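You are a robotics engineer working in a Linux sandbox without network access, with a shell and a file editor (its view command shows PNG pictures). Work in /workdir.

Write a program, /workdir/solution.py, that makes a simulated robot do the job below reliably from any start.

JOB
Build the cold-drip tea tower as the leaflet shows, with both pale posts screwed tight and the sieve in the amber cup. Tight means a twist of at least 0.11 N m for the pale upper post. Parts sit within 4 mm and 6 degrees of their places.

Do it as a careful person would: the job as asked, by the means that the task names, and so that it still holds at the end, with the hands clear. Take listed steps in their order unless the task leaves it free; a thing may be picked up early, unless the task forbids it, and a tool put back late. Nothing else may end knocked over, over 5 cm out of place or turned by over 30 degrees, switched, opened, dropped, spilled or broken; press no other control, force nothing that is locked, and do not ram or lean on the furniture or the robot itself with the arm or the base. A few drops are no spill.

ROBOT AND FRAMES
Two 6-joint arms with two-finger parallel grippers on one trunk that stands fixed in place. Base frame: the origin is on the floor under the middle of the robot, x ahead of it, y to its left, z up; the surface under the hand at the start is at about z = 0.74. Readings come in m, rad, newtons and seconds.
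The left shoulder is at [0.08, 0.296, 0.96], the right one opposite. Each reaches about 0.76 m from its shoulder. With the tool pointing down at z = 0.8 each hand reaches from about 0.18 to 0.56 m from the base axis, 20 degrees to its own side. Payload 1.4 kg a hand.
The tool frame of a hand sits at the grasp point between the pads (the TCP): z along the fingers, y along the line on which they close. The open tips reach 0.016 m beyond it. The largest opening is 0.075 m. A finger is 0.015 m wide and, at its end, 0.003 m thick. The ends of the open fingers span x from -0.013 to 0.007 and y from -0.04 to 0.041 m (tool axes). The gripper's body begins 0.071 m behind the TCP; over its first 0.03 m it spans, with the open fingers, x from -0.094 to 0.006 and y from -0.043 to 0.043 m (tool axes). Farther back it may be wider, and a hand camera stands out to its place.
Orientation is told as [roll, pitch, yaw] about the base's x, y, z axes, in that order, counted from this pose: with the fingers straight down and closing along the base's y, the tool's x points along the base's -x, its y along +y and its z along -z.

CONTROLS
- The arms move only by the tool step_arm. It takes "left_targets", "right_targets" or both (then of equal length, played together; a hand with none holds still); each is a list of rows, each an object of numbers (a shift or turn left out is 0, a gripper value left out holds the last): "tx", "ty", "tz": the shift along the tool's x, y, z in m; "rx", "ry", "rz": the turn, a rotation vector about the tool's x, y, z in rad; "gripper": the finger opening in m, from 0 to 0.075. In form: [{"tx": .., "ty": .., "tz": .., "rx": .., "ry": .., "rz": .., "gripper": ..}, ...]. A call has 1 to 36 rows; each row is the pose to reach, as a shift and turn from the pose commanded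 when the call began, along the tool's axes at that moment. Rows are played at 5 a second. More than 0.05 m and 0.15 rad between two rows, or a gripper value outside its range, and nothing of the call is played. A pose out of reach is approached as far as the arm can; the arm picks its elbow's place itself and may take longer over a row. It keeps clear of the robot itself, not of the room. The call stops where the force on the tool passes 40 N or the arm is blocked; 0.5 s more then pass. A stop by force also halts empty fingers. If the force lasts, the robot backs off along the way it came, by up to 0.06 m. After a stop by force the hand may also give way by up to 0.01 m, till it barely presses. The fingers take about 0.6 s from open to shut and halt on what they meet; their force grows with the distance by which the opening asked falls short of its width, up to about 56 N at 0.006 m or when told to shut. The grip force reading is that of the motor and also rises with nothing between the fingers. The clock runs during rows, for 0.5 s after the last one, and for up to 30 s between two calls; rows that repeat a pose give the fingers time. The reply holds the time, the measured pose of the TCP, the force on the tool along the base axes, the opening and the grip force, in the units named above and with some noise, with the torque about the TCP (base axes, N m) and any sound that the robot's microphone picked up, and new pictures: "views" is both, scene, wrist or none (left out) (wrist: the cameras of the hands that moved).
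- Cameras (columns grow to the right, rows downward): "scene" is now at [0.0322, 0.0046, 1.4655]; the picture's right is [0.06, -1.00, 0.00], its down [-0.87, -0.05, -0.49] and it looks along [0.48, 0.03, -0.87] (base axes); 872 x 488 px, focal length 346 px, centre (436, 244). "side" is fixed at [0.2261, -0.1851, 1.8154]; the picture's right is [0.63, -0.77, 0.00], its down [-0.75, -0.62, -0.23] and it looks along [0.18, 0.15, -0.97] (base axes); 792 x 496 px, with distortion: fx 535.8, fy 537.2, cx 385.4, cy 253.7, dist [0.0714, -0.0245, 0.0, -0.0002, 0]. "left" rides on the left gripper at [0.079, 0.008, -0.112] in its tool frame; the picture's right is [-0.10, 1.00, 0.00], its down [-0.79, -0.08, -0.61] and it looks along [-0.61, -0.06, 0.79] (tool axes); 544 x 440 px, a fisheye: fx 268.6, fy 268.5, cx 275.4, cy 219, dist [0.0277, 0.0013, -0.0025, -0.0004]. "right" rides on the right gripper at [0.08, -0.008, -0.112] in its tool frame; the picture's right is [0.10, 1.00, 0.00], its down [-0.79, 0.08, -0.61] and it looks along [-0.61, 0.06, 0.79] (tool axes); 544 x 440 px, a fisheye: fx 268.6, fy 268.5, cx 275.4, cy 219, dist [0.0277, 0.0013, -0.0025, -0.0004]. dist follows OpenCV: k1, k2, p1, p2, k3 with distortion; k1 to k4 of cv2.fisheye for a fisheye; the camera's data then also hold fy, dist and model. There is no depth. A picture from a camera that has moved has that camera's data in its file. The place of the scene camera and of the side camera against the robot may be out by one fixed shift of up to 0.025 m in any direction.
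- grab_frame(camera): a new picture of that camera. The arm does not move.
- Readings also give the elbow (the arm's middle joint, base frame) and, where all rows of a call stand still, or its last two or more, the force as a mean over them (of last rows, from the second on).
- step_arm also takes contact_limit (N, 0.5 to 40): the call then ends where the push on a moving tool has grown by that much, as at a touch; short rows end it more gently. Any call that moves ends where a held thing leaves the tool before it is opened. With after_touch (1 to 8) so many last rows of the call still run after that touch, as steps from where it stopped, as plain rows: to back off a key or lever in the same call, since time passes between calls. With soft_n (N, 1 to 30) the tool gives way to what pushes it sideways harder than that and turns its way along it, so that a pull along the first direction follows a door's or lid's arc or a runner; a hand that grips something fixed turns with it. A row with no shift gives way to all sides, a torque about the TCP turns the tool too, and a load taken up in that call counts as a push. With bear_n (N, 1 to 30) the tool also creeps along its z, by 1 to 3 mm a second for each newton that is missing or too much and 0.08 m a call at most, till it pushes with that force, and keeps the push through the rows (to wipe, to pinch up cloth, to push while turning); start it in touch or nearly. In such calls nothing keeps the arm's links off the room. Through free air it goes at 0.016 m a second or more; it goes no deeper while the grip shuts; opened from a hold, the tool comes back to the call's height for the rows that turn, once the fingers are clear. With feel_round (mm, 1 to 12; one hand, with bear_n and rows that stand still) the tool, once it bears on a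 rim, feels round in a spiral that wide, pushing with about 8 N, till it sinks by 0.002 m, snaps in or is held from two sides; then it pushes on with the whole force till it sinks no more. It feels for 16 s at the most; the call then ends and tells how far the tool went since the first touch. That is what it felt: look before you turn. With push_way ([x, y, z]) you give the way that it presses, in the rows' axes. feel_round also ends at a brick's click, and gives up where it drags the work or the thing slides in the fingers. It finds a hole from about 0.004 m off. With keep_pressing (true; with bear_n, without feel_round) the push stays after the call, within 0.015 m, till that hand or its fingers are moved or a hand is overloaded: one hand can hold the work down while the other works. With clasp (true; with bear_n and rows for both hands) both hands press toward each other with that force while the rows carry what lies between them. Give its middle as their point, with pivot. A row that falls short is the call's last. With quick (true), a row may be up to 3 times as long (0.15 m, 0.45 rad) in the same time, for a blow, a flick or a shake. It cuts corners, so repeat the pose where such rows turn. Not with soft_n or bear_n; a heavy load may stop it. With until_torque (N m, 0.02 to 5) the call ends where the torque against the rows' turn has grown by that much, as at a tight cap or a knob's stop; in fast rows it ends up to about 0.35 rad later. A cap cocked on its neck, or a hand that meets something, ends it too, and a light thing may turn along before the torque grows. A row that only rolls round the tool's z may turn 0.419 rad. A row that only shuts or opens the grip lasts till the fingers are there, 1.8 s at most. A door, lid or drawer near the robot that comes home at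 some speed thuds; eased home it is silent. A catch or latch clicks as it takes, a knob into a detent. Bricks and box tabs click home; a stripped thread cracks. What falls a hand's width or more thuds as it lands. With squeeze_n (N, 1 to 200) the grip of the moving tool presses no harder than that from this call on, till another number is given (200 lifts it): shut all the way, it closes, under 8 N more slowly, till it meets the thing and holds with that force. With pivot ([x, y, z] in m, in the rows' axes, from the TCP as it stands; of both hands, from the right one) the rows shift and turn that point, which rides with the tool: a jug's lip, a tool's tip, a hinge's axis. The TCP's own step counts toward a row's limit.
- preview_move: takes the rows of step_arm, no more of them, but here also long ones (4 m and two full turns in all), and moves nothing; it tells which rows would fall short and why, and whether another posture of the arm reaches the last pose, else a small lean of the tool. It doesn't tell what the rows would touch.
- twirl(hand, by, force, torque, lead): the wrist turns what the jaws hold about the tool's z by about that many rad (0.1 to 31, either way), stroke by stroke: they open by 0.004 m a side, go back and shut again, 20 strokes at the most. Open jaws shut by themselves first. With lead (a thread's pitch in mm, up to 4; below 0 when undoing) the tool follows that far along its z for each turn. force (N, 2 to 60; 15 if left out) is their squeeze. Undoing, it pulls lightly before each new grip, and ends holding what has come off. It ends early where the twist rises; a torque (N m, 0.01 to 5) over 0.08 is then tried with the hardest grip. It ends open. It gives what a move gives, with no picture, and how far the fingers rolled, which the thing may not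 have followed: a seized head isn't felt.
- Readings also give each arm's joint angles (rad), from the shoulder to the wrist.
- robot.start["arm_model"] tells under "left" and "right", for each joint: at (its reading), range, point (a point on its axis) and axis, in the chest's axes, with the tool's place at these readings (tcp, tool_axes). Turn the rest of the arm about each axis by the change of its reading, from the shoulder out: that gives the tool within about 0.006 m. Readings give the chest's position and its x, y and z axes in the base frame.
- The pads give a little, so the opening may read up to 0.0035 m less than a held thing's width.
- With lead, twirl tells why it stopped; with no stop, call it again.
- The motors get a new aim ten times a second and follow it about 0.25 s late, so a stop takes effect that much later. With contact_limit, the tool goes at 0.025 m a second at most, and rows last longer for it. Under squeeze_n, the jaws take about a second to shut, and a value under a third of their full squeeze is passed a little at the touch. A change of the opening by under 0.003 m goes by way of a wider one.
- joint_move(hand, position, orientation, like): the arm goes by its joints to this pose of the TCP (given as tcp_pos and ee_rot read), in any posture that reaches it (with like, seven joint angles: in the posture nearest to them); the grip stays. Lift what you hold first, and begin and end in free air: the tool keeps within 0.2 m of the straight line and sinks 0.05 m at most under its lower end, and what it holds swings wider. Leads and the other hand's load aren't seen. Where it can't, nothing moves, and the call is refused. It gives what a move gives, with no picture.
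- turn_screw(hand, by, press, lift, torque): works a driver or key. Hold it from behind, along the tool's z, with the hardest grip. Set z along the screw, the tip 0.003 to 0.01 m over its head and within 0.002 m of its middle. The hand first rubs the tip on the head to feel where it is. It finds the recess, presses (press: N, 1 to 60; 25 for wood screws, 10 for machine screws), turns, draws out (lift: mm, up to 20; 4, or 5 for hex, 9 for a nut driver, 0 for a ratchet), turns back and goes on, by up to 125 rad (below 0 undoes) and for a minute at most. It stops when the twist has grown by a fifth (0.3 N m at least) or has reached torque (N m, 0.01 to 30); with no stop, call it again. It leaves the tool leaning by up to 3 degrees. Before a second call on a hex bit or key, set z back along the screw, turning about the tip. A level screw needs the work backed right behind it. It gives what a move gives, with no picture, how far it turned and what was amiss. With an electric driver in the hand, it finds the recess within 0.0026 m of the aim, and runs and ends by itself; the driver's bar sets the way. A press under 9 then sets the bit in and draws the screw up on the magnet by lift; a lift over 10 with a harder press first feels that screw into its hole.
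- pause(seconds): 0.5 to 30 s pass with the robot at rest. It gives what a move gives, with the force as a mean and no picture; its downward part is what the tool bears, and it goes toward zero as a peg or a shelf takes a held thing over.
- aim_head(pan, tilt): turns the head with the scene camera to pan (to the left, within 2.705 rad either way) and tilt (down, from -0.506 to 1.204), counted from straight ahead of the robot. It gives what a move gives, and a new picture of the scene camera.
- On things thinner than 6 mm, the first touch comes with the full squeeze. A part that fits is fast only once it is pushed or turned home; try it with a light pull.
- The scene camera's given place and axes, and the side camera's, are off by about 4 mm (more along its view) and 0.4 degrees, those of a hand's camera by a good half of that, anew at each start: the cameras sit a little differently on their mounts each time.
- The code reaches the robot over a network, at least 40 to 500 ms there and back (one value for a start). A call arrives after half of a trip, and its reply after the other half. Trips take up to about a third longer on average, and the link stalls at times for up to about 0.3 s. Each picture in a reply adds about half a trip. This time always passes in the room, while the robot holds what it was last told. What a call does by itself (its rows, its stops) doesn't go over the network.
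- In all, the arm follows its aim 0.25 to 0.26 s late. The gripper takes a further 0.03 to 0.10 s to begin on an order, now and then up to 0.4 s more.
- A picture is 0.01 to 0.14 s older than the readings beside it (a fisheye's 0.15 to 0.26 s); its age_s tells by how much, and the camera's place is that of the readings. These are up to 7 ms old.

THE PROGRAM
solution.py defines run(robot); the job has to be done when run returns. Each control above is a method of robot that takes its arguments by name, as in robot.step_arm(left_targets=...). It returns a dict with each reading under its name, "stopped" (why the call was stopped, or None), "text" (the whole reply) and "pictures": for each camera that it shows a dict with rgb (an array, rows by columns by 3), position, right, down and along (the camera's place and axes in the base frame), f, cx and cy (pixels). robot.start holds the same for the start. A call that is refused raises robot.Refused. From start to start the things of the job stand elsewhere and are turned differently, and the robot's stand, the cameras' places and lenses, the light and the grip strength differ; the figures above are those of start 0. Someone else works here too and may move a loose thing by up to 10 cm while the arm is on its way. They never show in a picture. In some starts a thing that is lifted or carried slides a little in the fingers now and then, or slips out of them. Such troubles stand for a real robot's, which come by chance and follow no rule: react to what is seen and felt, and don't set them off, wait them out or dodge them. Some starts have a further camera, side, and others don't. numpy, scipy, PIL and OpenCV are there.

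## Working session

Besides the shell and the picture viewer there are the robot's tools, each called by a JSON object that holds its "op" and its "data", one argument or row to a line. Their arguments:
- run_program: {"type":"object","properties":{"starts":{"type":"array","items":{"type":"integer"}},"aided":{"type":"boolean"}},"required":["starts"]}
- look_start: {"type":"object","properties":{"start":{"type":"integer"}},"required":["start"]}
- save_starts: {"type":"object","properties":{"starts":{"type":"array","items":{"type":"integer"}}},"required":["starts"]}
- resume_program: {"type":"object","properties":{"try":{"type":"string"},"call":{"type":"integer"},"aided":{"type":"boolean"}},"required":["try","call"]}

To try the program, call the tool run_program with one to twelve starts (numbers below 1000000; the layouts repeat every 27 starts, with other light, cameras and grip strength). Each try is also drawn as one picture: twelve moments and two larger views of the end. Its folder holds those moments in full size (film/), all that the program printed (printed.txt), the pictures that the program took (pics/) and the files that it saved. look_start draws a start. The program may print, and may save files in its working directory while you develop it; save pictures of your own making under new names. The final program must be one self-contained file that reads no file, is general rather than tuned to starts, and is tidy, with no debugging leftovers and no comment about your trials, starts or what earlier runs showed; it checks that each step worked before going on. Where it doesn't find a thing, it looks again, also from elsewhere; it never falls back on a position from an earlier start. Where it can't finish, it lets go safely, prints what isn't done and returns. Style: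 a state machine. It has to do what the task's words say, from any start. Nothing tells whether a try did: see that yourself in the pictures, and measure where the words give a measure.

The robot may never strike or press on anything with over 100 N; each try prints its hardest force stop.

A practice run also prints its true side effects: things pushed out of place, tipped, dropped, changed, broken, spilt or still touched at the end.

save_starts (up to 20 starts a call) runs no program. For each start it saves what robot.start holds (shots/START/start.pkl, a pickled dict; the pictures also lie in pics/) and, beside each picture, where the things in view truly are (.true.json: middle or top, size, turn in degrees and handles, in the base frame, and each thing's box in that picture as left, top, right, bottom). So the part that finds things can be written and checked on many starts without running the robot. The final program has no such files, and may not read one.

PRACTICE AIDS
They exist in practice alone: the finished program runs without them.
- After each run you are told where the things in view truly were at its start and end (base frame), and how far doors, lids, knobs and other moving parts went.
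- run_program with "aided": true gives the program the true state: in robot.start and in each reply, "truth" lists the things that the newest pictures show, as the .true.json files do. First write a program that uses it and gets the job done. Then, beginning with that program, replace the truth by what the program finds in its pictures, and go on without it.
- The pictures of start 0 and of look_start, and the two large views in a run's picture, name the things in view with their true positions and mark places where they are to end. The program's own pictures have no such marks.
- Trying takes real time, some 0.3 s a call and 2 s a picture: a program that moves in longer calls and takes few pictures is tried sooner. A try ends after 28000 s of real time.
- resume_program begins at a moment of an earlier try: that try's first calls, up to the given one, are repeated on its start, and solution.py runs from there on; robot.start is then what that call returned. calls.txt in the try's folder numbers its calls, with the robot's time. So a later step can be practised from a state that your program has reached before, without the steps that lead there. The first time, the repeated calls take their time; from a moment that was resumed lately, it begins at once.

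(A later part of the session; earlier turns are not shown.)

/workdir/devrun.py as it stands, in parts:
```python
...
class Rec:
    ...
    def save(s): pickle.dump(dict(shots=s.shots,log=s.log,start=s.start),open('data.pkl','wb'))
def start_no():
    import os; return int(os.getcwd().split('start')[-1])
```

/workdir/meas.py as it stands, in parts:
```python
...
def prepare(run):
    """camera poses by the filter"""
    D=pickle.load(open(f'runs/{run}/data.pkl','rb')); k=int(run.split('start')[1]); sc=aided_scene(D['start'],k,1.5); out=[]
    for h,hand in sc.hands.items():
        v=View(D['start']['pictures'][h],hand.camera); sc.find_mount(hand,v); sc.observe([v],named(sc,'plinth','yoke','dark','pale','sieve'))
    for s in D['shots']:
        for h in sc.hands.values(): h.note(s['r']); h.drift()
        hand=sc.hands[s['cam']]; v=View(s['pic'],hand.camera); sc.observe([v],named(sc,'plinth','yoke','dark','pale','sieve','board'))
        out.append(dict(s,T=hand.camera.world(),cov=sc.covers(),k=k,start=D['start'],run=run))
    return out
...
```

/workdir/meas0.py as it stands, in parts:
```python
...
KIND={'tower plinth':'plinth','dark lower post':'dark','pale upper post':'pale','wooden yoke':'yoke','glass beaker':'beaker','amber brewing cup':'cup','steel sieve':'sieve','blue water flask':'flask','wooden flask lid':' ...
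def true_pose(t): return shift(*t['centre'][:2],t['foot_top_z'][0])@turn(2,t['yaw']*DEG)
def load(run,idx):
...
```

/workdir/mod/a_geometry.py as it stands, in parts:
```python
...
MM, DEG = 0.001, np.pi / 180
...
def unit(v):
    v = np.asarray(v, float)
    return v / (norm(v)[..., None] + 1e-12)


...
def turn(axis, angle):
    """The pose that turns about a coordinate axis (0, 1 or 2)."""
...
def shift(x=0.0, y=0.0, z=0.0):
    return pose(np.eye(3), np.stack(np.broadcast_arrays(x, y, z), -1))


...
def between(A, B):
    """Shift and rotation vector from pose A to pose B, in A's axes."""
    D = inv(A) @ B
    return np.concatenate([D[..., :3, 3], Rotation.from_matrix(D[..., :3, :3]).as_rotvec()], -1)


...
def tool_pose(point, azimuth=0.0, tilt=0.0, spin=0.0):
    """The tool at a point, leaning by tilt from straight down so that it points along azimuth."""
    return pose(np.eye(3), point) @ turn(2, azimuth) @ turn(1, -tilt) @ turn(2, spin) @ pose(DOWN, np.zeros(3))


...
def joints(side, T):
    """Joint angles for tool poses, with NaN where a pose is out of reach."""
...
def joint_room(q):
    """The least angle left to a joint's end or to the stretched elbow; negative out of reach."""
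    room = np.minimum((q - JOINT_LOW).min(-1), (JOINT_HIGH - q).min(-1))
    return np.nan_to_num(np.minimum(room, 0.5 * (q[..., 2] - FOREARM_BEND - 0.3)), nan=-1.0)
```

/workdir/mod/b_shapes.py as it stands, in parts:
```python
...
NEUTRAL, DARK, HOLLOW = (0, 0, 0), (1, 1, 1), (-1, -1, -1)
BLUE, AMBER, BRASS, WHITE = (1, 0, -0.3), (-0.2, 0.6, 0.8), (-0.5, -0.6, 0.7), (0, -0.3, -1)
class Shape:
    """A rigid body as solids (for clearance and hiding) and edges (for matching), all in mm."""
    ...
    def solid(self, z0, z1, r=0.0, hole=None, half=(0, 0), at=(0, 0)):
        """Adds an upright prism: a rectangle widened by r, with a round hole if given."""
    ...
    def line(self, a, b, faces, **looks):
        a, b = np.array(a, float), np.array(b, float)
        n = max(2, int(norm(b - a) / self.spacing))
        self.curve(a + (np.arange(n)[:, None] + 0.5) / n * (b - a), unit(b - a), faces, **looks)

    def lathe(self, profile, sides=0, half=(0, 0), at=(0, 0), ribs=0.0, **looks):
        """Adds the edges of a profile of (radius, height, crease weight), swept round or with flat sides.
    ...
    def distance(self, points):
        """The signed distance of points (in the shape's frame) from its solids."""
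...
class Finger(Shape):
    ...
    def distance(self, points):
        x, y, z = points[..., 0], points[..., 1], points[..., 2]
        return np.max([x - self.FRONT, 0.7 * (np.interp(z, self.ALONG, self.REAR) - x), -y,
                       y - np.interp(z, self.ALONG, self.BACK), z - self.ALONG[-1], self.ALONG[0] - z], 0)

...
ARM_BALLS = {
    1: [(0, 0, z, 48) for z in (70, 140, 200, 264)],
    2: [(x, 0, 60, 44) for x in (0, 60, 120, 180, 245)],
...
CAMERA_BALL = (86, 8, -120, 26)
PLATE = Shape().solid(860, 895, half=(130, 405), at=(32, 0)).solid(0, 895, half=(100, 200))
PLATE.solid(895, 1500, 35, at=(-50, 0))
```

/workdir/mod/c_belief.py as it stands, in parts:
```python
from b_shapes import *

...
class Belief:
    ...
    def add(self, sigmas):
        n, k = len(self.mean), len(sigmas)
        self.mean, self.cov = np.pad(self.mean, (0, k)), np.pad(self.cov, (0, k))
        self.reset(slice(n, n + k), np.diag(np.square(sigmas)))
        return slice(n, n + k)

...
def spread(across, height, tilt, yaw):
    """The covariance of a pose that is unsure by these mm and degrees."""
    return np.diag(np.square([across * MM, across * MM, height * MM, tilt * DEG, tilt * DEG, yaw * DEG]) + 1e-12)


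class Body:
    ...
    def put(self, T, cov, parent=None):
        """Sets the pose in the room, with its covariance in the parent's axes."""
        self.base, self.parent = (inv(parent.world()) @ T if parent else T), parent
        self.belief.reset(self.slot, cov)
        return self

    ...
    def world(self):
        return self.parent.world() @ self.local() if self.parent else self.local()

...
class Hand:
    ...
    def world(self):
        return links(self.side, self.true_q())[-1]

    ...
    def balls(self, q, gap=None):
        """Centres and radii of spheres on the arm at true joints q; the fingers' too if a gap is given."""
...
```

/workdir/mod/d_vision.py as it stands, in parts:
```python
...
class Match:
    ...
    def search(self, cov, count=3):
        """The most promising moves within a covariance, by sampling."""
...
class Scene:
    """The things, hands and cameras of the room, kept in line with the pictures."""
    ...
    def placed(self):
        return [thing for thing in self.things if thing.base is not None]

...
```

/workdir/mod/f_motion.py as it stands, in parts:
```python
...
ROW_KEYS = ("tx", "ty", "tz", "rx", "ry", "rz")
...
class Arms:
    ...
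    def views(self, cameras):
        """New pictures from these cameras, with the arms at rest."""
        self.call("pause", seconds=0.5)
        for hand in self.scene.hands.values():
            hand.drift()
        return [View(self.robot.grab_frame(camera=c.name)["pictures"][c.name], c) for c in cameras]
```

View /workdir/tmp/m.png

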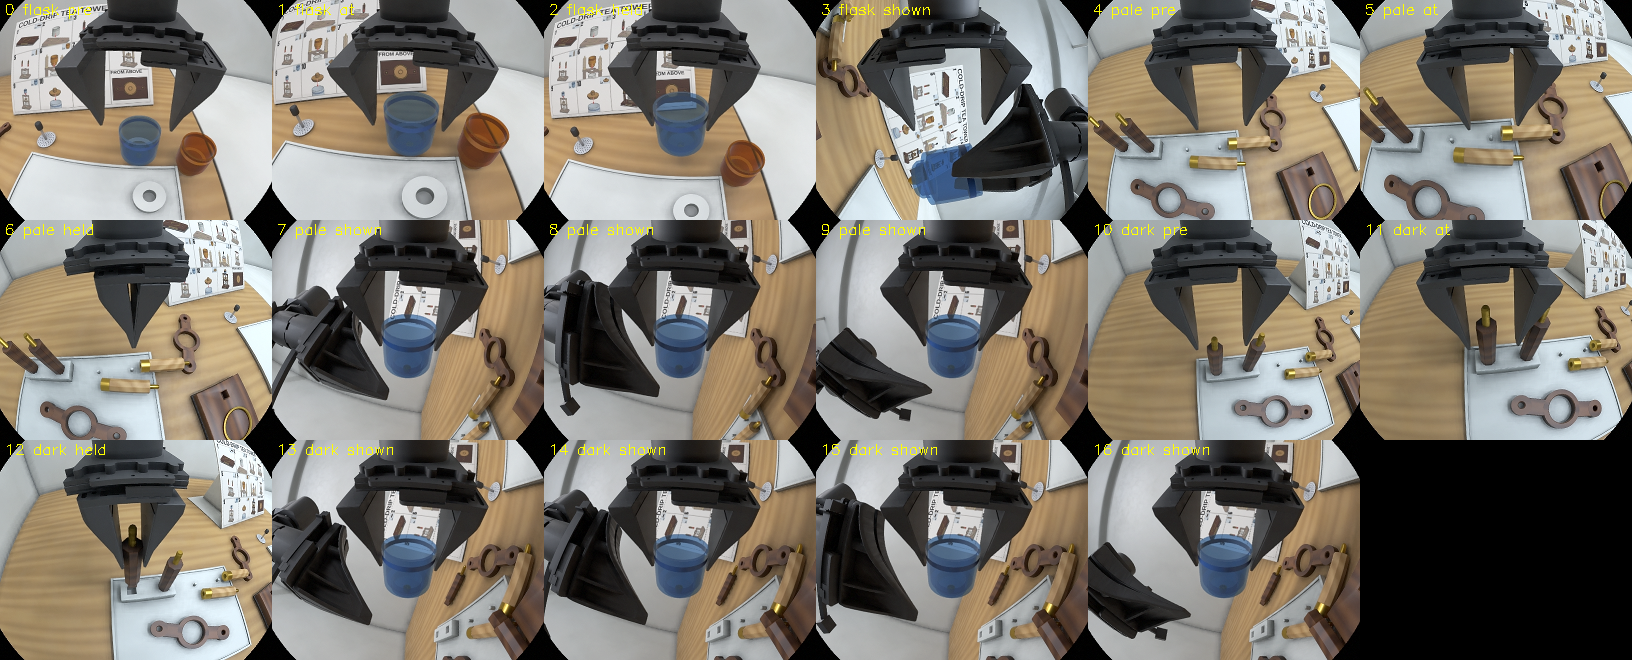

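```bash
cd /workdir; cat > exp2.py <<'E'
from devrun import *
def run(robot):
    sc=Scene(robot.start); k=start_no(); side='left' if k%2 else 'right'; hand=sc.hands[side]; out=[]; R=np.random.default_rng(k)
    while len(out)<150:
        y=R.uniform(-.15,.62)*SIDE[side]; z=R.choice([R.uniform(.745,.82),R.uniform(.8,1.0)])
        T=tool_pose((.40,y,z),R.uniform(-1.6,1.6),R.uniform(-.4,1.3),R.uniform(-1.5,1.5)*R.choice([0,1]))
        P=shift(x=-np.arange(35)*.007)@T; q=joints(side,P); ok=joint_room(q)>.03
        if not ok[:12].all(): continue
        n=len(ok) if ok.all() else ok.argmin(); P=P[:n]
        c,r=hand.balls(q[:n],.075); d=(PLATE.distance(c)-r).min(1)
        if d[0]<.05 or d[-1]>.03 or (c[0,:,2]-r).min()<.74: continue
        rows=[dict(zip(ROW_KEYS,map(float,row))) for row in between(hand.read,P)]
        try: rep=robot.preview_move(**{side+'_targets':rows})
        except robot.Refused as e: print('refused',e); continue
        out.append(dict(side=side,q=q[:n],d=d,text=rep['text']))
        if len(out)<3: print(rep['text'][:900],list(rep)[:12])
    pickle.dump(out,open('prev.pkl','wb'))
E
echo "from exp2 import run" > /tmp/s; cat solution.py; sed -i 's/exp1/exp2/' solution.py; cat tmp/meas.log
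```

```text
import sys; sys.path.insert(0,'/workdir')
from exp1 import run
```

{"op": "run_program", "data": {
  "starts": [2,3],
  "aided": true
}}

```text
start 2: the program ran to its end; ended at 46 s after 150 calls; force stops 0; side effects: none; picture: runs/011_start2/film.png
truly, at the start (base frame, m): tower plinth middle [0.453, 0.105, 0.755], turned -6.0 degrees; dark lower post middle [0.531, 0.427, 0.811], turned -90.0 degrees; dark lower post middle [0.531, 0.367, 0.811], turned -90.0 degrees; wooden yoke middle [0.318, 0.283, 0.746], turned -67.0 degrees; wooden yoke middle [0.466, 0.367, 0.754], turned -90.0 degrees; glass beaker middle [0.49, -0.038, 0.769], turned 168.0 degrees; amber brewing cup middle [0.627, -0.198, 0.77], turned 14.0 degrees; steel sieve middle [0.656, -0.066, 0.765], turned 5.0 degrees; blue water flask middle [0.311, -0.23, 0.776], turned 30.0 degrees; wooden flask lid middle [0.347, -0.017, 0.754], turned -136.0 degrees; pale upper post middle [0.531, 0.297, 0.795], turned 90.0 degrees; pale upper post middle [0.531, 0.237, 0.795], turned 90.0 degrees; glassware board middle [0.451, -0.227, 0.75], turned -97.0 degrees; post board middle [0.466, 0.332, 0.753], turned -90.0 degrees
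truly, at the end (base frame, m): tower plinth middle [0.453, 0.105, 0.755], turned -6.0 degrees; dark lower post middle [0.531, 0.427, 0.811], turned -90.0 degrees; dark lower post middle [0.531, 0.367, 0.811], turned -90.0 degrees; wooden yoke middle [0.318, 0.283, 0.746], turned -67.0 degrees; wooden yoke middle [0.466, 0.367, 0.754], turned -90.0 degrees; glass beaker middle [0.49, -0.038, 0.769], turned 168.0 degrees; amber brewing cup middle [0.627, -0.198, 0.77], turned 14.0 degrees; steel sieve middle [0.656, -0.066, 0.765], turned 5.0 degrees; blue water flask middle [0.311, -0.23, 0.776], turned 30.0 degrees; wooden flask lid middle [0.347, -0.017, 0.754], turned -136.0 degrees; pale upper post middle [0.531, 0.297, 0.795], turned 90.0 degrees; pale upper post middle [0.531, 0.237, 0.795], turned 90.0 degrees; glassware board middle [0.451, -0.227, 0.75], turned -97.0 degrees; post board middle [0.466, 0.332, 0.753], turned -90.0 degrees
right hand would fall short: row 14, 15, 16, 17, 18, 19, 20, 21, 22, 23, 24, 25, 26, 27, 28, 29, 30, 31, 32, 33, 34, 35 (row 14: the arm would meet the robot's body; short by 0.006 m and 0.0 rad; no clear posture reaches the last pose from here) ['stopped', 'text', 'right hand would fall short', 'truth', 'pictures']
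right hand would fall short: row 19, 20, 21, 22, 23, 24, 25, 26, 27, 28, 29, 30, 31, 32, 33, 34, 35 (row 19: the arm would meet the robot's body; short by 0.009 m and 0.0 rad; no clear posture reaches the last pose from here) ['stopped', 'text', 'right hand would fall short', 'truth', 'pictures']

start 3: the program ran to its end; ended at 28 s after 150 calls; force stops 0; side effects: none; picture: runs/011_start3/film.png
truly, at the start (base frame, m): tower plinth middle [0.315, 0.029, 0.755], turned 3.0 degrees; dark lower post middle [0.479, 0.369, 0.811], turned -95.0 degrees; dark lower post middle [0.474, 0.31, 0.811], turned -95.0 degrees; wooden yoke middle [0.379, 0.28, 0.754], turned 67.0 degrees; wooden yoke middle [0.513, 0.049, 0.746], turned -21.0 degrees; glass beaker middle [0.277, -0.353, 0.769], turned -7.0 degrees; amber brewing cup middle [0.518, -0.415, 0.77], turned -105.0 degrees; steel sieve middle [0.558, -0.134, 0.765], turned -15.0 degrees; blue water flask middle [0.537, -0.329, 0.776], turned -80.0 degrees; wooden flask lid middle [0.268, -0.238, 0.754], turned -1.0 degrees; pale upper post middle [0.467, 0.24, 0.795], turned 85.0 degrees; pale upper post middle [0.461, 0.18, 0.795], turned 85.0 degrees; post board middle [0.406, 0.281, 0.753], turned -95.0 degrees; glassware board middle [0.416, -0.258, 0.75], turned -90.0 degrees
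truly, at the end (base frame, m): tower plinth middle [0.315, 0.029, 0.755], turned 3.0 degrees; dark lower post middle [0.479, 0.369, 0.811], turned -95.0 degrees; dark lower post middle [0.474, 0.31, 0.811], turned -95.0 degrees; wooden yoke middle [0.379, 0.28, 0.754], turned 67.0 degrees; wooden yoke middle [0.513, 0.049, 0.746], turned -21.0 degrees; glass beaker middle [0.277, -0.353, 0.769], turned -7.0 degrees; amber brewing cup middle [0.518, -0.415, 0.77], turned -105.0 degrees; steel sieve middle [0.558, -0.134, 0.765], turned -15.0 degrees; blue water flask middle [0.537, -0.329, 0.776], turned -80.0 degrees; wooden flask lid middle [0.268, -0.238, 0.754], turned -1.0 degrees; pale upper post middle [0.467, 0.24, 0.795], turned 85.0 degrees; pale upper post middle [0.461, 0.18, 0.795], turned 85.0 degrees; post board middle [0.406, 0.281, 0.753], turned -95.0 degrees; glassware board middle [0.416, -0.258, 0.75], turned -90.0 degrees
left hand would fall short: row 31, 32, 33, 34, 35 (row 31: the arm would meet the robot's body; short by 0.004 m and 0.0 rad; no clear posture reaches the last pose from here) ['stopped', 'text', 'left hand would fall short', 'truth', 'pictures']
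left hand would fall short: row 28, 29, 30, 31, 32, 33, 34, 35 (row 28: the arm would meet the robot's body; short by 0.006 m and 0.0 rad; no clear posture reaches the last pose from here) ['stopped', 'text', 'left hand would fall short', 'truth', 'pictures']
```

```bash
cd /workdir; export OMP_NUM_THREADS=1; cat tmp/meas.log; cat > an5.py <<'E'
from devrun import *
import re
P=sum((pickle.load(open(f,'rb')) for f in glob.glob('runs/011_*/prev.pkl')),[])
sc=Scene(pickle.load(open('shots/3/start.pkl','rb'))); rows=[]
print(collections.Counter(re.sub(r'[\d.,]+','',p['text'])[-130:].strip() for p in P).most_common(6))
for p in P:
    m=re.search(r'\(row (\d+): ([^;]*)',p['text'])
    if m and 'body' not in m[2]: continue
    k=int(m[1])-1 if m else None
    if k is not None and k<2: continue
    hand=sc.hands[p['side']]; c,r=hand.balls(p['q'][k if m else -1],.075); d=PLATE.distance(c)-r; j=d.argmin()
    rows.append((bool(m),d[j]*1e3,j,*c[j]*1e3,r[j]*1e3,SIDE[p['side']]))
R=np.array(rows); B=R[R[:,0]==1]; print(len(B),np.percentile(B[:,1],[0,10,25,50,75,90,100])); print('free',np.percentile(R[R[:,0]==0,1],[0,10,50,90]))
for j in np.unique(B[:,2]):
    b=B[B[:,2]==j]; print(int(j),len(b),'r',b[0,6].round(),np.sort(b[:,1]).round()[::max(1,len(b)//8)])
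print(B[np.argsort(-B[:,1])[:14],1:].round())
E
python3 an5.py
```

```text
t 46 max step 4.037700580713896
t 43 max step 2.9477648242251115
t 43 max step 3.8709962564080587
t 42 max step 3.339221156728799
t 46 max step 4.137261029986068
plinth q=0.72 tx=85.47 ty=52.31 tz=25.33 bx=85.57 by=54.18 bz=5.00(1.5) ro=32.60 ri=29.51 rz=29.79 rz2=30.02 sx=61.93 sh=7.47
beaker q=0.67 r=27.22 ri=25.19 h=57.82 b0=43.38 b1=51.40 r0=26.76
cup q=0.71 r=26.79 ri=23.82 h=59.69 b0=49.67 b1=55.76 zs=21.84 rn=20.75 zc=5.99 rc=16.59
flask q=0.72 r=28.84 ri=25.84 h=72.44 b0=60.51 b1=66.56 zs=22.64 rn=20.87 zb=9.41 zc=13.62 rc=17.30
lid q=0.72 rp=28.66(0.3) zp=6.62 r=28.86 zd=10.69 zc=12.62 rk=9.57 h=26.24 rp0=25.10(1.3) rk0=8.98
sieve q=0.85 r=22.64 zd=3.55 rs=2.86 zk=34.26 rk=7.01 h=48.72
dark q=0.84 r=10.52 zb=96.34 rs=3.65 zs=118.57 rs1=1.99
pale q=0.79 rf=11.06 zf=13.57 r=10.54 zb=77.51 rp=3.83 h=93.10 zp=90.50(0.2) rp1=2.68
yoke q=0.84 ro=29.94 ri=21.92 h=11.54 sx=61.87 rb=14.42 rh=4.93 w=11.85 hb=11.19 hb0=0.28
board q=0.93 hx=134.18 hy=99.06 hz=10.61
rack q=0.79 x=-65.02 y=65.00 hx=49.71 hy=17.76 h=25.67
stand q=0.77 x=87.45 y=47.17 ro=22.08 ri=8.84 h=19.12
leaflet q=0.48 hx=209.77(0.2) y0=-96.00(0.2) y1=38.33(0.5) z0=4.67
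[('every row is in reach', 65), ("t: row         (row : the arm would meet the robot's body; short by  m and  rad; no clear posture reaches the last pose from here)", 24), ("(row : the arm would meet the robot's body; short by  m and  rad; no clear posture reaches the last pose from here)", 24), ('t by  m and  rad; no clear posture reaches the last pose from here; it does with the tool turned by [-  ] rad about the base axes)', 23), ("rt: row        (row : the arm would meet the robot's body; short by  m and  rad; no clear posture reaches the last pose from here)", 23), (": row          (row : the arm would meet the robot's body; short by  m and  rad; no clear posture reaches the last pose from here)", 18)]
228 [-42.91 -25.07 -15.3   -2.48   7.03  15.39  61.31]
free [-41.25 -21.07   7.7   25.45]
0 1 r 48.0 [40.]
9 2 r 38.0 [31. 37.]
10 9 r 38.0 [-28. -16. -10.  -5.   9.  14.  18.  20.  22.]
12 2 r 17.0 [ 5. 10.]
14 2 r 17.0 [ 5. 15.]
20 2 r 17.0 [19. 27.]
21 1 r 17.0 [-8.]
23 5 r 17.0 [-2.  2.  3. 12. 19.]
24 1 r 33.0 [-14.]
25 2 r 33.0 [-23. -10.]
29 97 r 26.0 [-43. -35. -24. -18. -14.  -3.   3.  14.  52.]
30 1 r 2.0 [-5.]
32 1 r 2.0 [0.]
35 2 r 2.0 [11. 48.]
48 1 r 3.0 [61.]
52 1 r 4.0 [-12.]
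58 3 r 6.0 [-21. -16. -16.]
61 1 r 8.0 [-23.]
63 5 r 8.0 [-11.  -3.   5.   7.  13.]
67 1 r 11.0 [-5.]
69 7 r 11.0 [-11. -10.  -6.  -1.   3.   5.  24.]
70 2 r 12.0 [-11.   2.]
71 1 r 12.0 [12.]
72 2 r 12.0 [0. 7.]
73 1 r 12.0 [9.]
74 3 r 12.0 [-2.  7. 14.]
75 23 r 12.0 [-22. -11.  -6.  -5.  -3.  -2.  -2.  -1.   2.   4.   9.  11.]
78 2 r 2.0 [-0. 13.]
81 1 r 2.0 [9.]
94 1 r 3.0 [6.]
99 2 r 4.0 [-18.  15.]
109 5 r 8.0 [-14. -12. -10. -10.  -4.]
113 1 r 11.0 [7.]
115 5 r 11.0 [-18. -10.  -4.   2.   5.]
116 5 r 12.0 [-13.  -3.  -2.  -1.   1.]
117 1 r 12.0 [2.]
118 1 r 12.0 [11.]
119 2 r 12.0 [ 9. 12.]
120 2 r 12.0 [-0. 15.]
121 21 r 12.0 [-16. -10.  -6.  -4.  -3.  -2.  -2.  -1.  -0.   4.  10.]
[[  61.   48.  225. -228.  910.    3.   -1.]
 [  52.   29.  109.  363.  973.   26.    1.]
 [  48.   35.  206.  406.  919.    2.    1.]
 [  40.    0.   17. -283.  983.   48.   -1.]
 [  39.   29.  137.  326.  960.   26.    1.]
 [  37.    9.  218.  367.  945.   38.    1.]
 [  31.    9.  185. -445.  946.   38.   -1.]
 [  28.   29.  176. -298.  808.   26.   -1.]
 [  27.   20.  191. -438.  856.   17.   -1.]
 [  26.   29.  177. -152.  810.   26.   -1.]
 [  26.   29.   68. -378.  947.   26.   -1.]
 [  25.   29.  175.  -64.  811.   26.    1.]
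 [  24.   69.  197. -217.  861.   11.   -1.]
 [  23.   29.  177.  275.  814.   26.    1.]]
```

```bash
cd /workdir; export OMP_NUM_THREADS=1; cat >> an5.py <<'E'
im=np.full((800,1500,3),255,np.uint8)
def px(x,z,o=0): return (int((x*1e3-0)*2+o),int(800-(z*1e3-700)*2))
for o in (0,750):
    cv2.rectangle(im,px(0,.86,o),px(.162,.895,o),(200,200,200),-1)
    for z in np.arange(.74,1.1,.02): cv2.putText(im,'%d'%round(z*1e3),px(0,z,o),0,.35,(0,0,0))
    for x in np.arange(0,.36,.02): cv2.putText(im,'%d'%round(x*1e3),px(x,.71,o),0,.35,(0,0,0))
for p in P:
    m=re.search(r'\(row (\d+): ([^;]*)',p['text'])
    if m and 'body' not in m[2]: continue
    k=int(m[1])-2 if m else -1
    if m and k<1: continue
    hand=sc.hands[p['side']]; c,r=hand.balls(p['q'][k],.075)
    for j in range(len(r)):
        if abs(c[j,1])<.38 and j>8:
            if j==29: cv2.circle(im,px(c[j,0],c[j,2]),3,(255,0,0) if m else (0,160,0),-1)
            else: cv2.circle(im,px(c[j,0],c[j,2],750),int(r[j]*2e3),(0,0,255),-1)
Image.fromarray(im).save('tmp/m.png')
E
python3 an5.py >/dev/null
```

```text
(no output)
```

View /workdir/tmp/m.png

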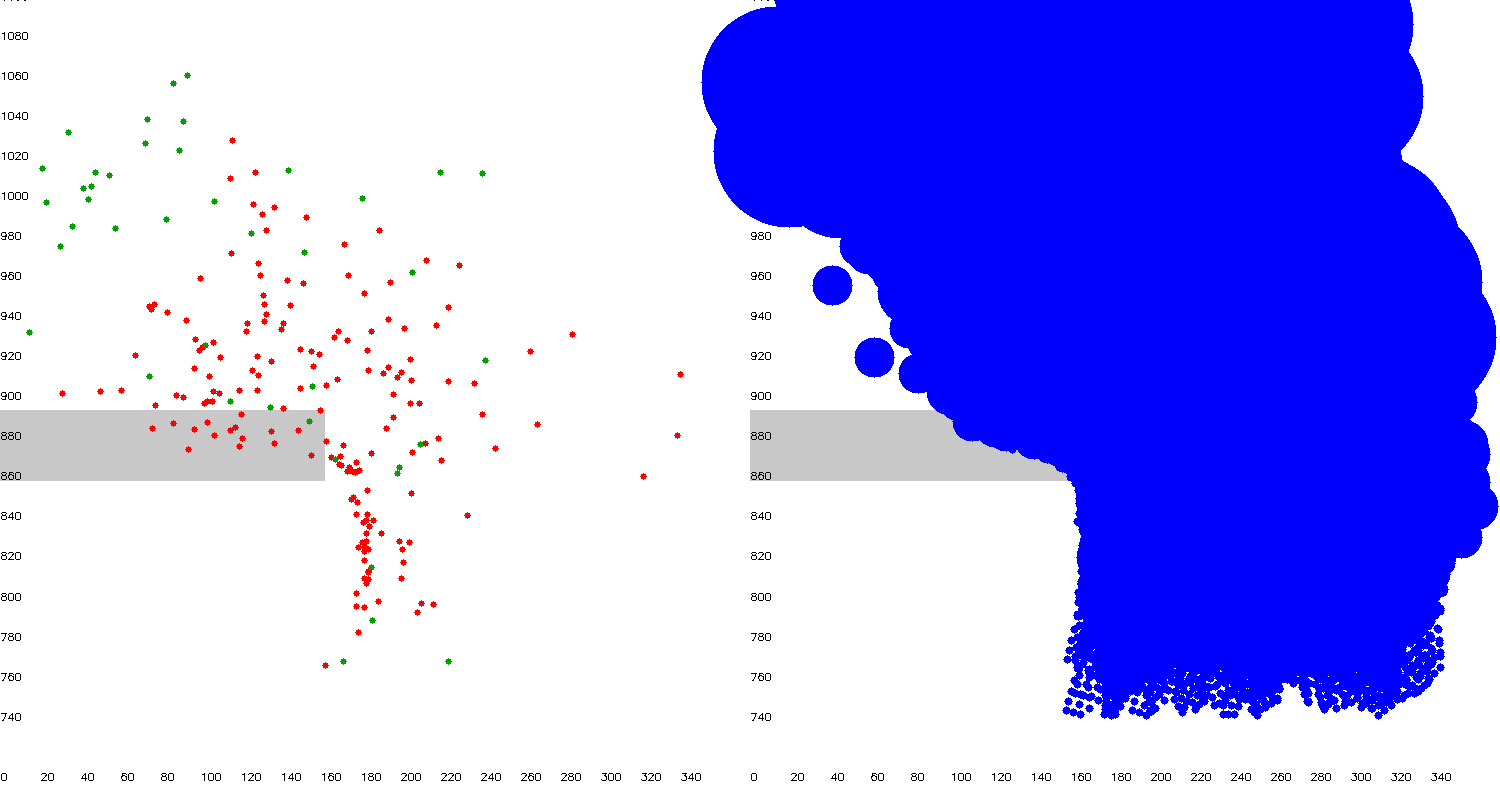

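```bash
cd /workdir; export OMP_NUM_THREADS=1; python3 - <<'E'
s=open('mod/b_shapes.py').read()
s=s.replace("""PLATE = Shape().solid(860, 895, half=(130, 405), at=(32, 0)).solid(0, 895, half=(100, 200))
PLATE.solid(895, 1500, 35, at=(-50, 0))""","""PLATE = Shape().solid(770, 893, half=(130, 420), at=(30, 0)).solid(0, 893, half=(100, 200))
PLATE.solid(893, 1500, 35, at=(-50, 0)).solid(893, 975, 52, at=(60, 300)).solid(893, 975, 52, at=(60, -300))""")
s=s.replace("for z in (70, 140, 200, 264)]","for z in (130, 200, 264)]")
open('mod/b_shapes.py','w').write(s)
E
cat > an5.py <<'E'
from devrun import *
import re
P=sum((pickle.load(open(f,'rb')) for f in glob.glob('runs/011_*/prev.pkl')),[])
sc=Scene(pickle.load(open('shots/3/start.pkl','rb'))); rows=[]
for p in P:
    m=re.search(r'\(row (\d+): ([^;]*)',p['text'])
    if not m or 'body' not in m[2]: continue
    k=int(m[1])-1
    hand=sc.hands[p['side']]; c,r=hand.balls(p['q'][k],.075); d=PLATE.distance(c)-r; j=d.argmin()
    if d[j]>.002: print(k,j,(d[j]*1e3).round(),(c[j]*1e3).round(),(p['q'][k]/DEG).round(),((cdist(c[11:],c[:3])-r[11:,None]-r[:3]).min()*1e3).round())
E
python3 an5.py
```

```text
29 120 8.0 [132. 294. 965.] [  38.  -35.  148.   75.  -49. -100.] 82.0
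29 93 8.0 [171. 199. 894.] [-41. -14. 137.  57.  15.   9.] 32.0
27 28 3.0 [125. 252. 952.] [-34. -22. 147.  33. -11.   1.] 94.0
17 115 4.0 [176. -92. 847.] [-65.  29. 131. -29.  -3. -64.] 246.0
19 115 2.0 [174. 174. 828.] [-36.  10. 150.  15.  -4. -99.] 170.0
23 69 2.0 [174. 299. 853.] [ -4.  -1. 154.  29.  -7. 108.] 145.0
28 114 2.0 [173. 182. 819.] [-38.  24. 136.  36.   5. -18.] 105.0
30 31 2.0 [164. 378. 880.] [ 19. -14. 138.  59.   4.  13.] 28.0
27 120 2.0 [174. 299. 842.] [-15.  13. 150.  29.  16. -52.] 133.0
24 119 5.0 [177. 424. 853.] [  54.   -8.  157.   14.  -29. -100.] 155.0
18 28 3.0 [137. 326. 960.] [ 27. -27. 147.  33. -25.  -0.] 93.0
25 115 3.0 [175.  72. 861.] [-47.  10. 142.  22.  -6. -43.] 171.0
25 120 2.0 [174. 291. 817.] [  14.   12.  156.   24.  -44. -107.] 142.0
25 120 4.0 [175. 426. 838.] [  42.    9.  145.   30.  -18. -104.] 159.0
24 74 2.0 [ 174. -177.  836.] [ 27.  -4. 166. -10.  24.  37.] 161.0
27 74 3.0 [ 175. -130.  812.] [ 49.  35. 125.  39.  -6.  17.] 113.0
27 74 3.0 [ 175. -304.  865.] [ -2.  -5. 153.  31.   0.  53.] 144.0
27 74 7.0 [ 179. -358.  861.] [-10.   4. 149.  31. -11.  66.] 150.0
27 120 2.0 [ 174. -206.  864.] [ 28.   1. 149.  30.   0. -80.] 153.0
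24 120 5.0 [ 177. -296.  830.] [ 15.   2. 159.  21. -35. -93.] 144.0
29 28 3.0 [ 130. -315.  996.] [-20.  -6. 139.  54.   1.  -8.] 40.0
26 74 3.0 [ 175. -425.  857.] [-29.   3. 149.  26.  -4.  99.] 156.0
26 74 6.0 [ 177. -425.  852.] [-44.  16. 137.  42.  19.  99.] 159.0
```

```bash
cd /workdir; export OMP_NUM_THREADS=1; sed -i 's/solid(770, 893, half=(130, 420), at=(30, 0))/solid(775, 893, half=(135, 420), at=(30, 0))/' mod/b_shapes.py
cat > mod/b_parts.py <<'E'
from b_shapes import *

# ---------------------------------------------------------------- the parts of the tower and what stands around

WAYS = 24
SPAN = 62


def gripped(shape, name, width, heights, depths=(0,), fold=WAYS, ways=range(WAYS), squeeze=25):
    """Gives a shape its grasps: tool poses by manner and by the way round its axis.

    The shape fits its place in fold ways round; the fingers can close on it from the given ways.
    """
    manners = [(tilt, spin) for tilt in range(0, 136, 15) for spin in (0, 180) if tilt or not spin]
    rounds = np.arange(WAYS) * 2 * np.pi / WAYS
    shape.grasps = np.array([tool_pose((0, 0, z * MM), rounds, tilt * DEG, spin * DEG) @ shift(z=-depth * MM)
                             for z, depth, (tilt, spin) in itertools.product(heights, depths, manners)])
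    shape.name, shape.width, shape.fold, shape.squeeze = name, width * MM, fold, squeeze
    shape.ways = np.isin(np.arange(WAYS), ways)
    return shape


def make_plinth():
    shape = Shape(DARK, spacing=3).solid(0, 25, half=(85.5, 52.4)).solid(0, 5, half=(87, 54.5))
    shape.solid(25, 30, 32.3, hole=29.5)
    shape.lathe([(0, 5), (0, 25.1, 0.3), (-9, 25.1)], 4, (85.5, 52.4))
    shape.lathe([(-9, 0), (0, 0, 0), (0, 2)], 4, (86, 54.1))
    shape.lathe([(32.3, 28), (32.3, 29.8, 0), (29.5, 29.8)], tone=BRASS)
    shape.lathe([(31, 25.1), (32.3, 25.1, 0), (32.3, 27)], tone=BRASS)
    shape.lathe([(32.3, 29.9), (29.5, 29.9, 0), (29.5, 25)], tone=BRASS)
    for x in (-SPAN, SPAN):
        shape.lathe([(9.5, 25.1), (7.5, 25.1, 0.5), (7.5, 9)], 4, at=(x, 0), tone=HOLLOW)
    shape.name = "plinth"
    return shape


def make_beaker():
    shape = Shape(opaque=False).solid(0, 58, 27.2, hole=25.2).solid(0, 3, 27.2)
    shape.lathe([(0, 0), (26.8, 0, 0.3), (27.2, 43.3, 0.8), (27.2, 51.3, 0.8), (27.2, 57.8, 0.3), (25.2, 57.8, 0.3),
                 (25.2, 3)])
    return gripped(shape, "beaker", 54, (32, 44))


def make_cup():
    shape = Shape(AMBER, False).solid(22, 60, 26.7, hole=23.9).solid(0, 24, 20.7)
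    shape.lathe([(0, 0), (16.5, 0, 0), (20.7, 6, 0), (20.7, 21.8, 0), (26.7, 21.8, 0), (26.7, 49.7, 0.6),
                 (26.7, 55.8, 0.6), (26.7, 59.7, 0.4), (23.9, 59.7, 0.4), (23.9, 22)])
    return gripped(shape, "amber cup", 53, (38, 46))


def make_flask():
    shape = Shape(BLUE, False).solid(23.5, 72.6, 28.8, hole=25.8).solid(9.3, 26, 20.8).solid(0, 10, 4)
    shape.lathe([(0, 9.3), (17.2, 9.3, 0), (20.8, 13.6, 0), (20.8, 23.3, 0), (28.8, 23.3, 0), (28.8, 60.5, 0.6),
                 (28.8, 66.6, 0.6), (28.8, 72.5, 0.4), (25.8, 72.5, 0.4), (25.8, 24)])
    return gripped(shape, "blue flask", 57.5, (42, 54))


def make_lid():
    shape = Shape().solid(0, 6.6, 25).solid(6.6, 11, 28.9).solid(11, 27.6, 9.3)
    shape.lathe([(0, 0), (24.5, 0, 0), (25, 6.6, 0), (28.9, 6.6, 0.5), (28.9, 10.7, 0.6), (9, 12.6, 0.6),
                 (9.4, 26.3, 0.3), (7.9, 27.5, 0), (0, 27.5)])
    return gripped(shape, "lid", 18.5, (22,), (5, 8))


def make_sieve():
    shape = Shape().solid(0, 3.5, 22.7).solid(3.5, 34.3, 2.9).solid(34.3, 49.5, 7)
    shape.lathe([(0, 0), (22.6, 0, 0.5), (22.6, 3.5, 0.6), (2.9, 3.5, 0), (2.9, 34.3)])
    shape.lathe([(2.9, 34.3), (7, 34.3, 0), (7, 48.7, 0), (0, 48.7)], tone=DARK)
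    return gripped(shape, "sieve", 14, (43,), (3, 7))


def make_dark_post():
    shape = Shape(DARK).solid(0, 16, half=(7, 7)).solid(16, 96.3, 10.5).solid(96.3, 121, 3.8)
    shape.lathe([(0, 0), (7, 0, 0.2), (7, 16)], 4, ribs=0.2)
    shape.lathe([(7, 16), (10.5, 16, 0.2), (10.5, 96.3, 0.3), (0, 96.3)], 8, ribs=0.2)
    shape.lathe([(10.5, 96.3), (3.65, 96.3, 0.6), (3.65, 118.6, 0), (2.5, 120.3, 0), (0, 120.3)], tone=NEUTRAL)
    return gripped(shape, "dark post", 21, (60, 80), fold=4, ways=range(0, WAYS, 3), squeeze=40)


def make_pale_post():
    shape = Shape().solid(0, 77.6, 10.6).solid(77.6, 94, 3.8)
    shape.lathe([(0, 0), (11, 0, 0.5), (11, 13.6, 0.8), (11, 14.6)], tone=BRASS)
    shape.lathe([(10.5, 13.6), (10.5, 77.5, 0.4), (0, 77.5)], 8, ribs=0.3)
    shape.lathe([(10.5, 77.5), (3.8, 77.5, 0.6), (3.8, 90.5, 0), (2.6, 93.1, 0), (0, 93.1)], tone=BRASS)
    return gripped(shape, "pale post", 21, (42, 60), ways=range(0, WAYS, 3), squeeze=40)


def make_yoke():
    def off_bar(points):
        return (abs(points[:, 1]) > 12.4) | (abs(points[:, 0]) > SPAN)

    shape = Shape(DARK).solid(0, 11.6, 29.9, hole=21.9)
    shape.lathe([(22, 0), (29.9, 0, 0.3), (29.9, 11.5, 0.3), (22, 11.5)], keep=off_bar)
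    shape.lathe([(30, 11.5), (21.9, 11.5, 0.3), (21.9, 0, 0.3), (30, 0)])
    for k in (-1, 1):
        end = (k * SPAN, 0)
        shape.solid(0, 11.6, 14.4, hole=4.9, at=end).solid(0, 11.6, half=(14, 11.9), at=(k * 39, 0))
        shape.lathe([(5, 0), (14.4, 0, 0.3), (14.4, 11.5, 0.3), (5, 11.5)], at=end, keep=off_bar)
        shape.lathe([(14, 11.5), (4.9, 11.5, 0.6), (4.9, 0, 0.6), (14, 0)], at=end, tone=NEUTRAL)
        for y, (z, up) in itertools.product((-1, 1), ((0.3, -1), (11.2, 1))):
            shape.line((k * 29, y * 11.85, z), (k * 52, y * 11.85, z), ((0, y, 0), (0, 0, up)), crease=0.3)
    return gripped(shape, "yoke", 59.5, (7.5,), (9,), 2, [way % WAYS for k in range(-3, 4) for way in (k, k + 12)], 40)


def make_board():
    shape = Shape(WHITE, spacing=5).solid(0, 7.5, half=(135, 100))
    for k in (-1, 1):
        shape.solid(0, 10.6, half=(2, 99), at=(k * 132.2, 0)).solid(0, 10.6, half=(134, 2), at=(0, k * 97))
    shape.name = "board"
    return shape.lathe([(-9, 0), (0, 0, 0), (0, 10.6, 0), (-4, 10.6)], 4, (134.2, 99.1))


def make_rack():
    shape = Shape(spacing=3).solid(8, 26, half=(49.7, 17.8), at=(-65, 65))
    shape.name = "rack"
    return shape.lathe([(0, 8), (0, 25.7, 1), (-9, 25.7)], 4, (49.7, 17.8), (-65, 65))


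def make_stand():
    shape = Shape().solid(8, 19.5, 22.1, hole=8.8, at=(87.5, 47.2))
    shape.name = "stand"
    return shape.lathe([(22.1, 8), (22.1, 19.1, 1), (8.8, 19.1, 1), (8.8, 8)], at=(87.5, 47.2))


def make_leaflet(top=60):
    shape = Shape(opaque=False, spacing=8)
    for k in range(8):
        front = -96 + (top + 96) * k / 8
        shape.solid(33 * k, 33 * (k + 1), half=(210, (96 - front) / 2), at=(0, (96 + front) / 2))
    corners = np.array([(-210, -96, 4), (210, -96, 4), (210, top, 265), (-210, top, 265)])
    face = unit((0, -261, top + 96))
    for a, b in zip(corners, np.roll(corners, -1, 0)):
        out = unit(np.cross(b - a, face))
        shape.line(a, b, (0.02 * out + face, 0.02 * out - face), tone=WHITE)
    shape.name = "leaflet"
    return shape


PLINTH, BEAKER, CUP, FLASK, LID, SIEVE = make_plinth(), make_beaker(), make_cup(), make_flask(), make_lid(), make_sieve()
DARK_POST, PALE_POST, YOKE = make_dark_post(), make_pale_post(), make_yoke()
BOARD, RACK, STAND, LEAFLET = make_board(), make_rack(), make_stand(), make_leaflet()

# A step puts a part on the plinth or on the parts of earlier steps, at x and z (mm) in their frame.
# The part enters that deep (mm) into what holds it.
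Step = collections.namedtuple("Step", "name shape on x z entry")
STEPS = (
    Step("beaker", BEAKER, ("plinth",), 0, 25, 5),
    Step("first dark post", DARK_POST, ("plinth",), SPAN, 9, 16),
    Step("second dark post", DARK_POST, ("plinth",), -SPAN, 9, 16),
    Step("lower yoke", YOKE, ("first dark post", "second dark post"), 0, 96.3, 25),
    Step("first pale post", PALE_POST, ("first dark post",), 0, 108.3, 13),
    Step("second pale post", PALE_POST, ("second dark post",), 0, 108.3, 13),
    Step("amber cup", CUP, ("lower yoke",), 0, -10, 22),
    Step("sieve", SIEVE, ("amber cup",), 0, 24, 36),
    Step("upper yoke", YOKE, ("first pale post", "second pale post"), 0, 77.6, 16),
    Step("blue flask", FLASK, ("upper yoke",), 0, -11.5, 23),
    Step("lid", LID, ("blue flask",), 0, 66, 7),
)
E
sed -i 's/^from b_shapes import \*/from b_parts import */' mod/c_belief.py
cat > devrun.py <<'E'
# development run support (aided start, recording)
from dev import *
from f_motion import *
import glob,os
cv2.setNumThreads(1)
KIND={'tower plinth':PLINTH,'post board':BOARD,'glassware board':BOARD,'dark lower post':DARK_POST,'pale upper post':PALE_POST,'wooden yoke':YOKE,'glass beaker':BEAKER,'amber brewing cup':CUP,'steel sieve':SIEVE,'blue water flask':FLASK,'wooden flask lid':LID,'tower leaflet':LEAFLET}
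def true_pose(t):
    if t['tilt']>20 and 'flask' in t['name'] and 'lid' not in t['name']: return FLASK_POSES.get(tuple(t['centre']),shift(*t['centre'])@turn(2,t['yaw']*DEG)@turn(0,t['tilt']*DEG)@shift(z=-.0365))
    return shift(*t['centre'][:2],t['foot_top_z'][0])@turn(2,t['yaw']*DEG)
FLASK_POSES={}
def layout(k):
    tr={}
    for f in glob.glob(f'/workdir/shots/{k%27}/pics/*.true.json'):
        for t in json.load(open(f))['things']: tr[t['name'],tuple(t['centre'])]=t
    return list(tr.values())
def aided_scene(start,k,loose=1.0):
    sc=Scene(start); L=layout(k)
    if not any('leaflet' in t['name'] for t in L):
        b=[t for t in L if t['name']=='glassware board'][0]; L.append(dict(name='tower leaflet',centre=[b['centre'][0]+.31,b['centre'][1]+.07,0],foot_top_z=[.74],yaw=-90,tilt=0))
    for t in sorted(L,key=lambda t:list(KIND).index(t['name'])):
        s=KIND[t['name']]
        b=sc.add(s.name,s).put(true_pose(t),spread(.5,.2,.05,.5) if s is PLINTH else spread(loose,.3,.1,loose))
        if s is BOARD:
            c=RACK if 'post' in t['name'] else STAND; sc.add(c.name,c).put(b.world(),spread(0,0,0,0),b)
    return sc
def named(sc,*names): return [t for n in names for t in sc.placed() if t.name==n]
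class Rec:
    """robot proxy that records replies and pictures"""
    def __init__(s,robot): s.robot=robot; s.start=robot.start; s.Refused=robot.Refused; s.log=[]; s.shots=[]; s.r=robot.start; s.tag=''
    def __getattr__(s,name):
        def f(**kw):
            r=getattr(s.robot,name)(**kw); lite={k:v for k,v in r.items() if k not in('pictures','truth','text')}
            if name=='grab_frame': s.shots.append(dict(cam=kw['camera'],tag=s.tag,pic=r['pictures'][kw['camera']],r=s.r,n=len(s.log),truth=r.get('truth')))
            else: s.r=lite
            s.log.append((name,kw,lite)); return r
        return f
    def save(s): pickle.dump(dict(shots=s.shots,log=s.log,start=s.start),open('data.pkl','wb'))
def start_no(): return int(os.getcwd().split('start')[-1])
E
python3 - <<'E'
from devrun import *
for k in (0,7,8,10,14,15,20,24):
    for t in layout(k):
        if t['tilt']>2: print(k,t['name'],t['centre'],t['size'],t['yaw'],t['tilt'],t['foot_top_z'],[x for x in t if x not in('name','centre','size','yaw','tilt','foot_top_z','box')])
print([k for k in range(27) if any('leaflet' in t['name'] for t in layout(k))], [len(layout(k)) for k in range(27)])
t0=time.time(); print([(s.name,len(s.spheres),s.grasps.shape[0]) for s in (BEAKER,CUP,FLASK,LID,SIEVE,DARK_POST,PALE_POST,YOKE)],time.time()-t0)
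E
```

```text
0 blue water flask [0.433, -0.284, 0.776] [0.057, 0.057, 0.073] 86.0 90 [0.739, 0.814] []
7 blue water flask [0.454, -0.313, 0.768] [0.057, 0.057, 0.073] -4.0 90 [0.728, 0.809] []
10 blue water flask [0.575, -0.144, 0.771] [0.057, 0.057, 0.073] -26.0 50 [0.725, 0.817] []
14 blue water flask [0.402, -0.42, 0.769] [0.057, 0.057, 0.073] 1.0 90 [0.74, 0.798] []
14 wooden flask lid [0.542, -0.115, 0.756] [0.058, 0.058, 0.028] 102.0 5 [0.739, 0.773] []
15 blue water flask [0.205, -0.115, 0.768] [0.057, 0.057, 0.073] 86.0 90 [0.74, 0.797] []
15 wooden flask lid [0.367, -0.469, 0.756] [0.058, 0.058, 0.028] -88.0 5 [0.739, 0.772] []
24 blue water flask [0.521, -0.436, 0.768] [0.057, 0.057, 0.073] 104.0 90 [0.74, 0.797] []
[7, 15, 16, 22] [14, 14, 14, 14, 14, 14, 14, 15, 14, 14, 14, 14, 14, 14, 14, 15, 15, 14, 14, 14, 14, 14, 15, 14, 14, 14, 14]
[('beaker', 98, 38), ('amber cup', 64, 38), ('blue flask', 82, 38), ('lid', 26, 38), ('sieve', 21, 38), ('dark post', 9, 38), ('pale post', 6, 38), ('yoke', 23, 19)] 0.024880409240722656
```

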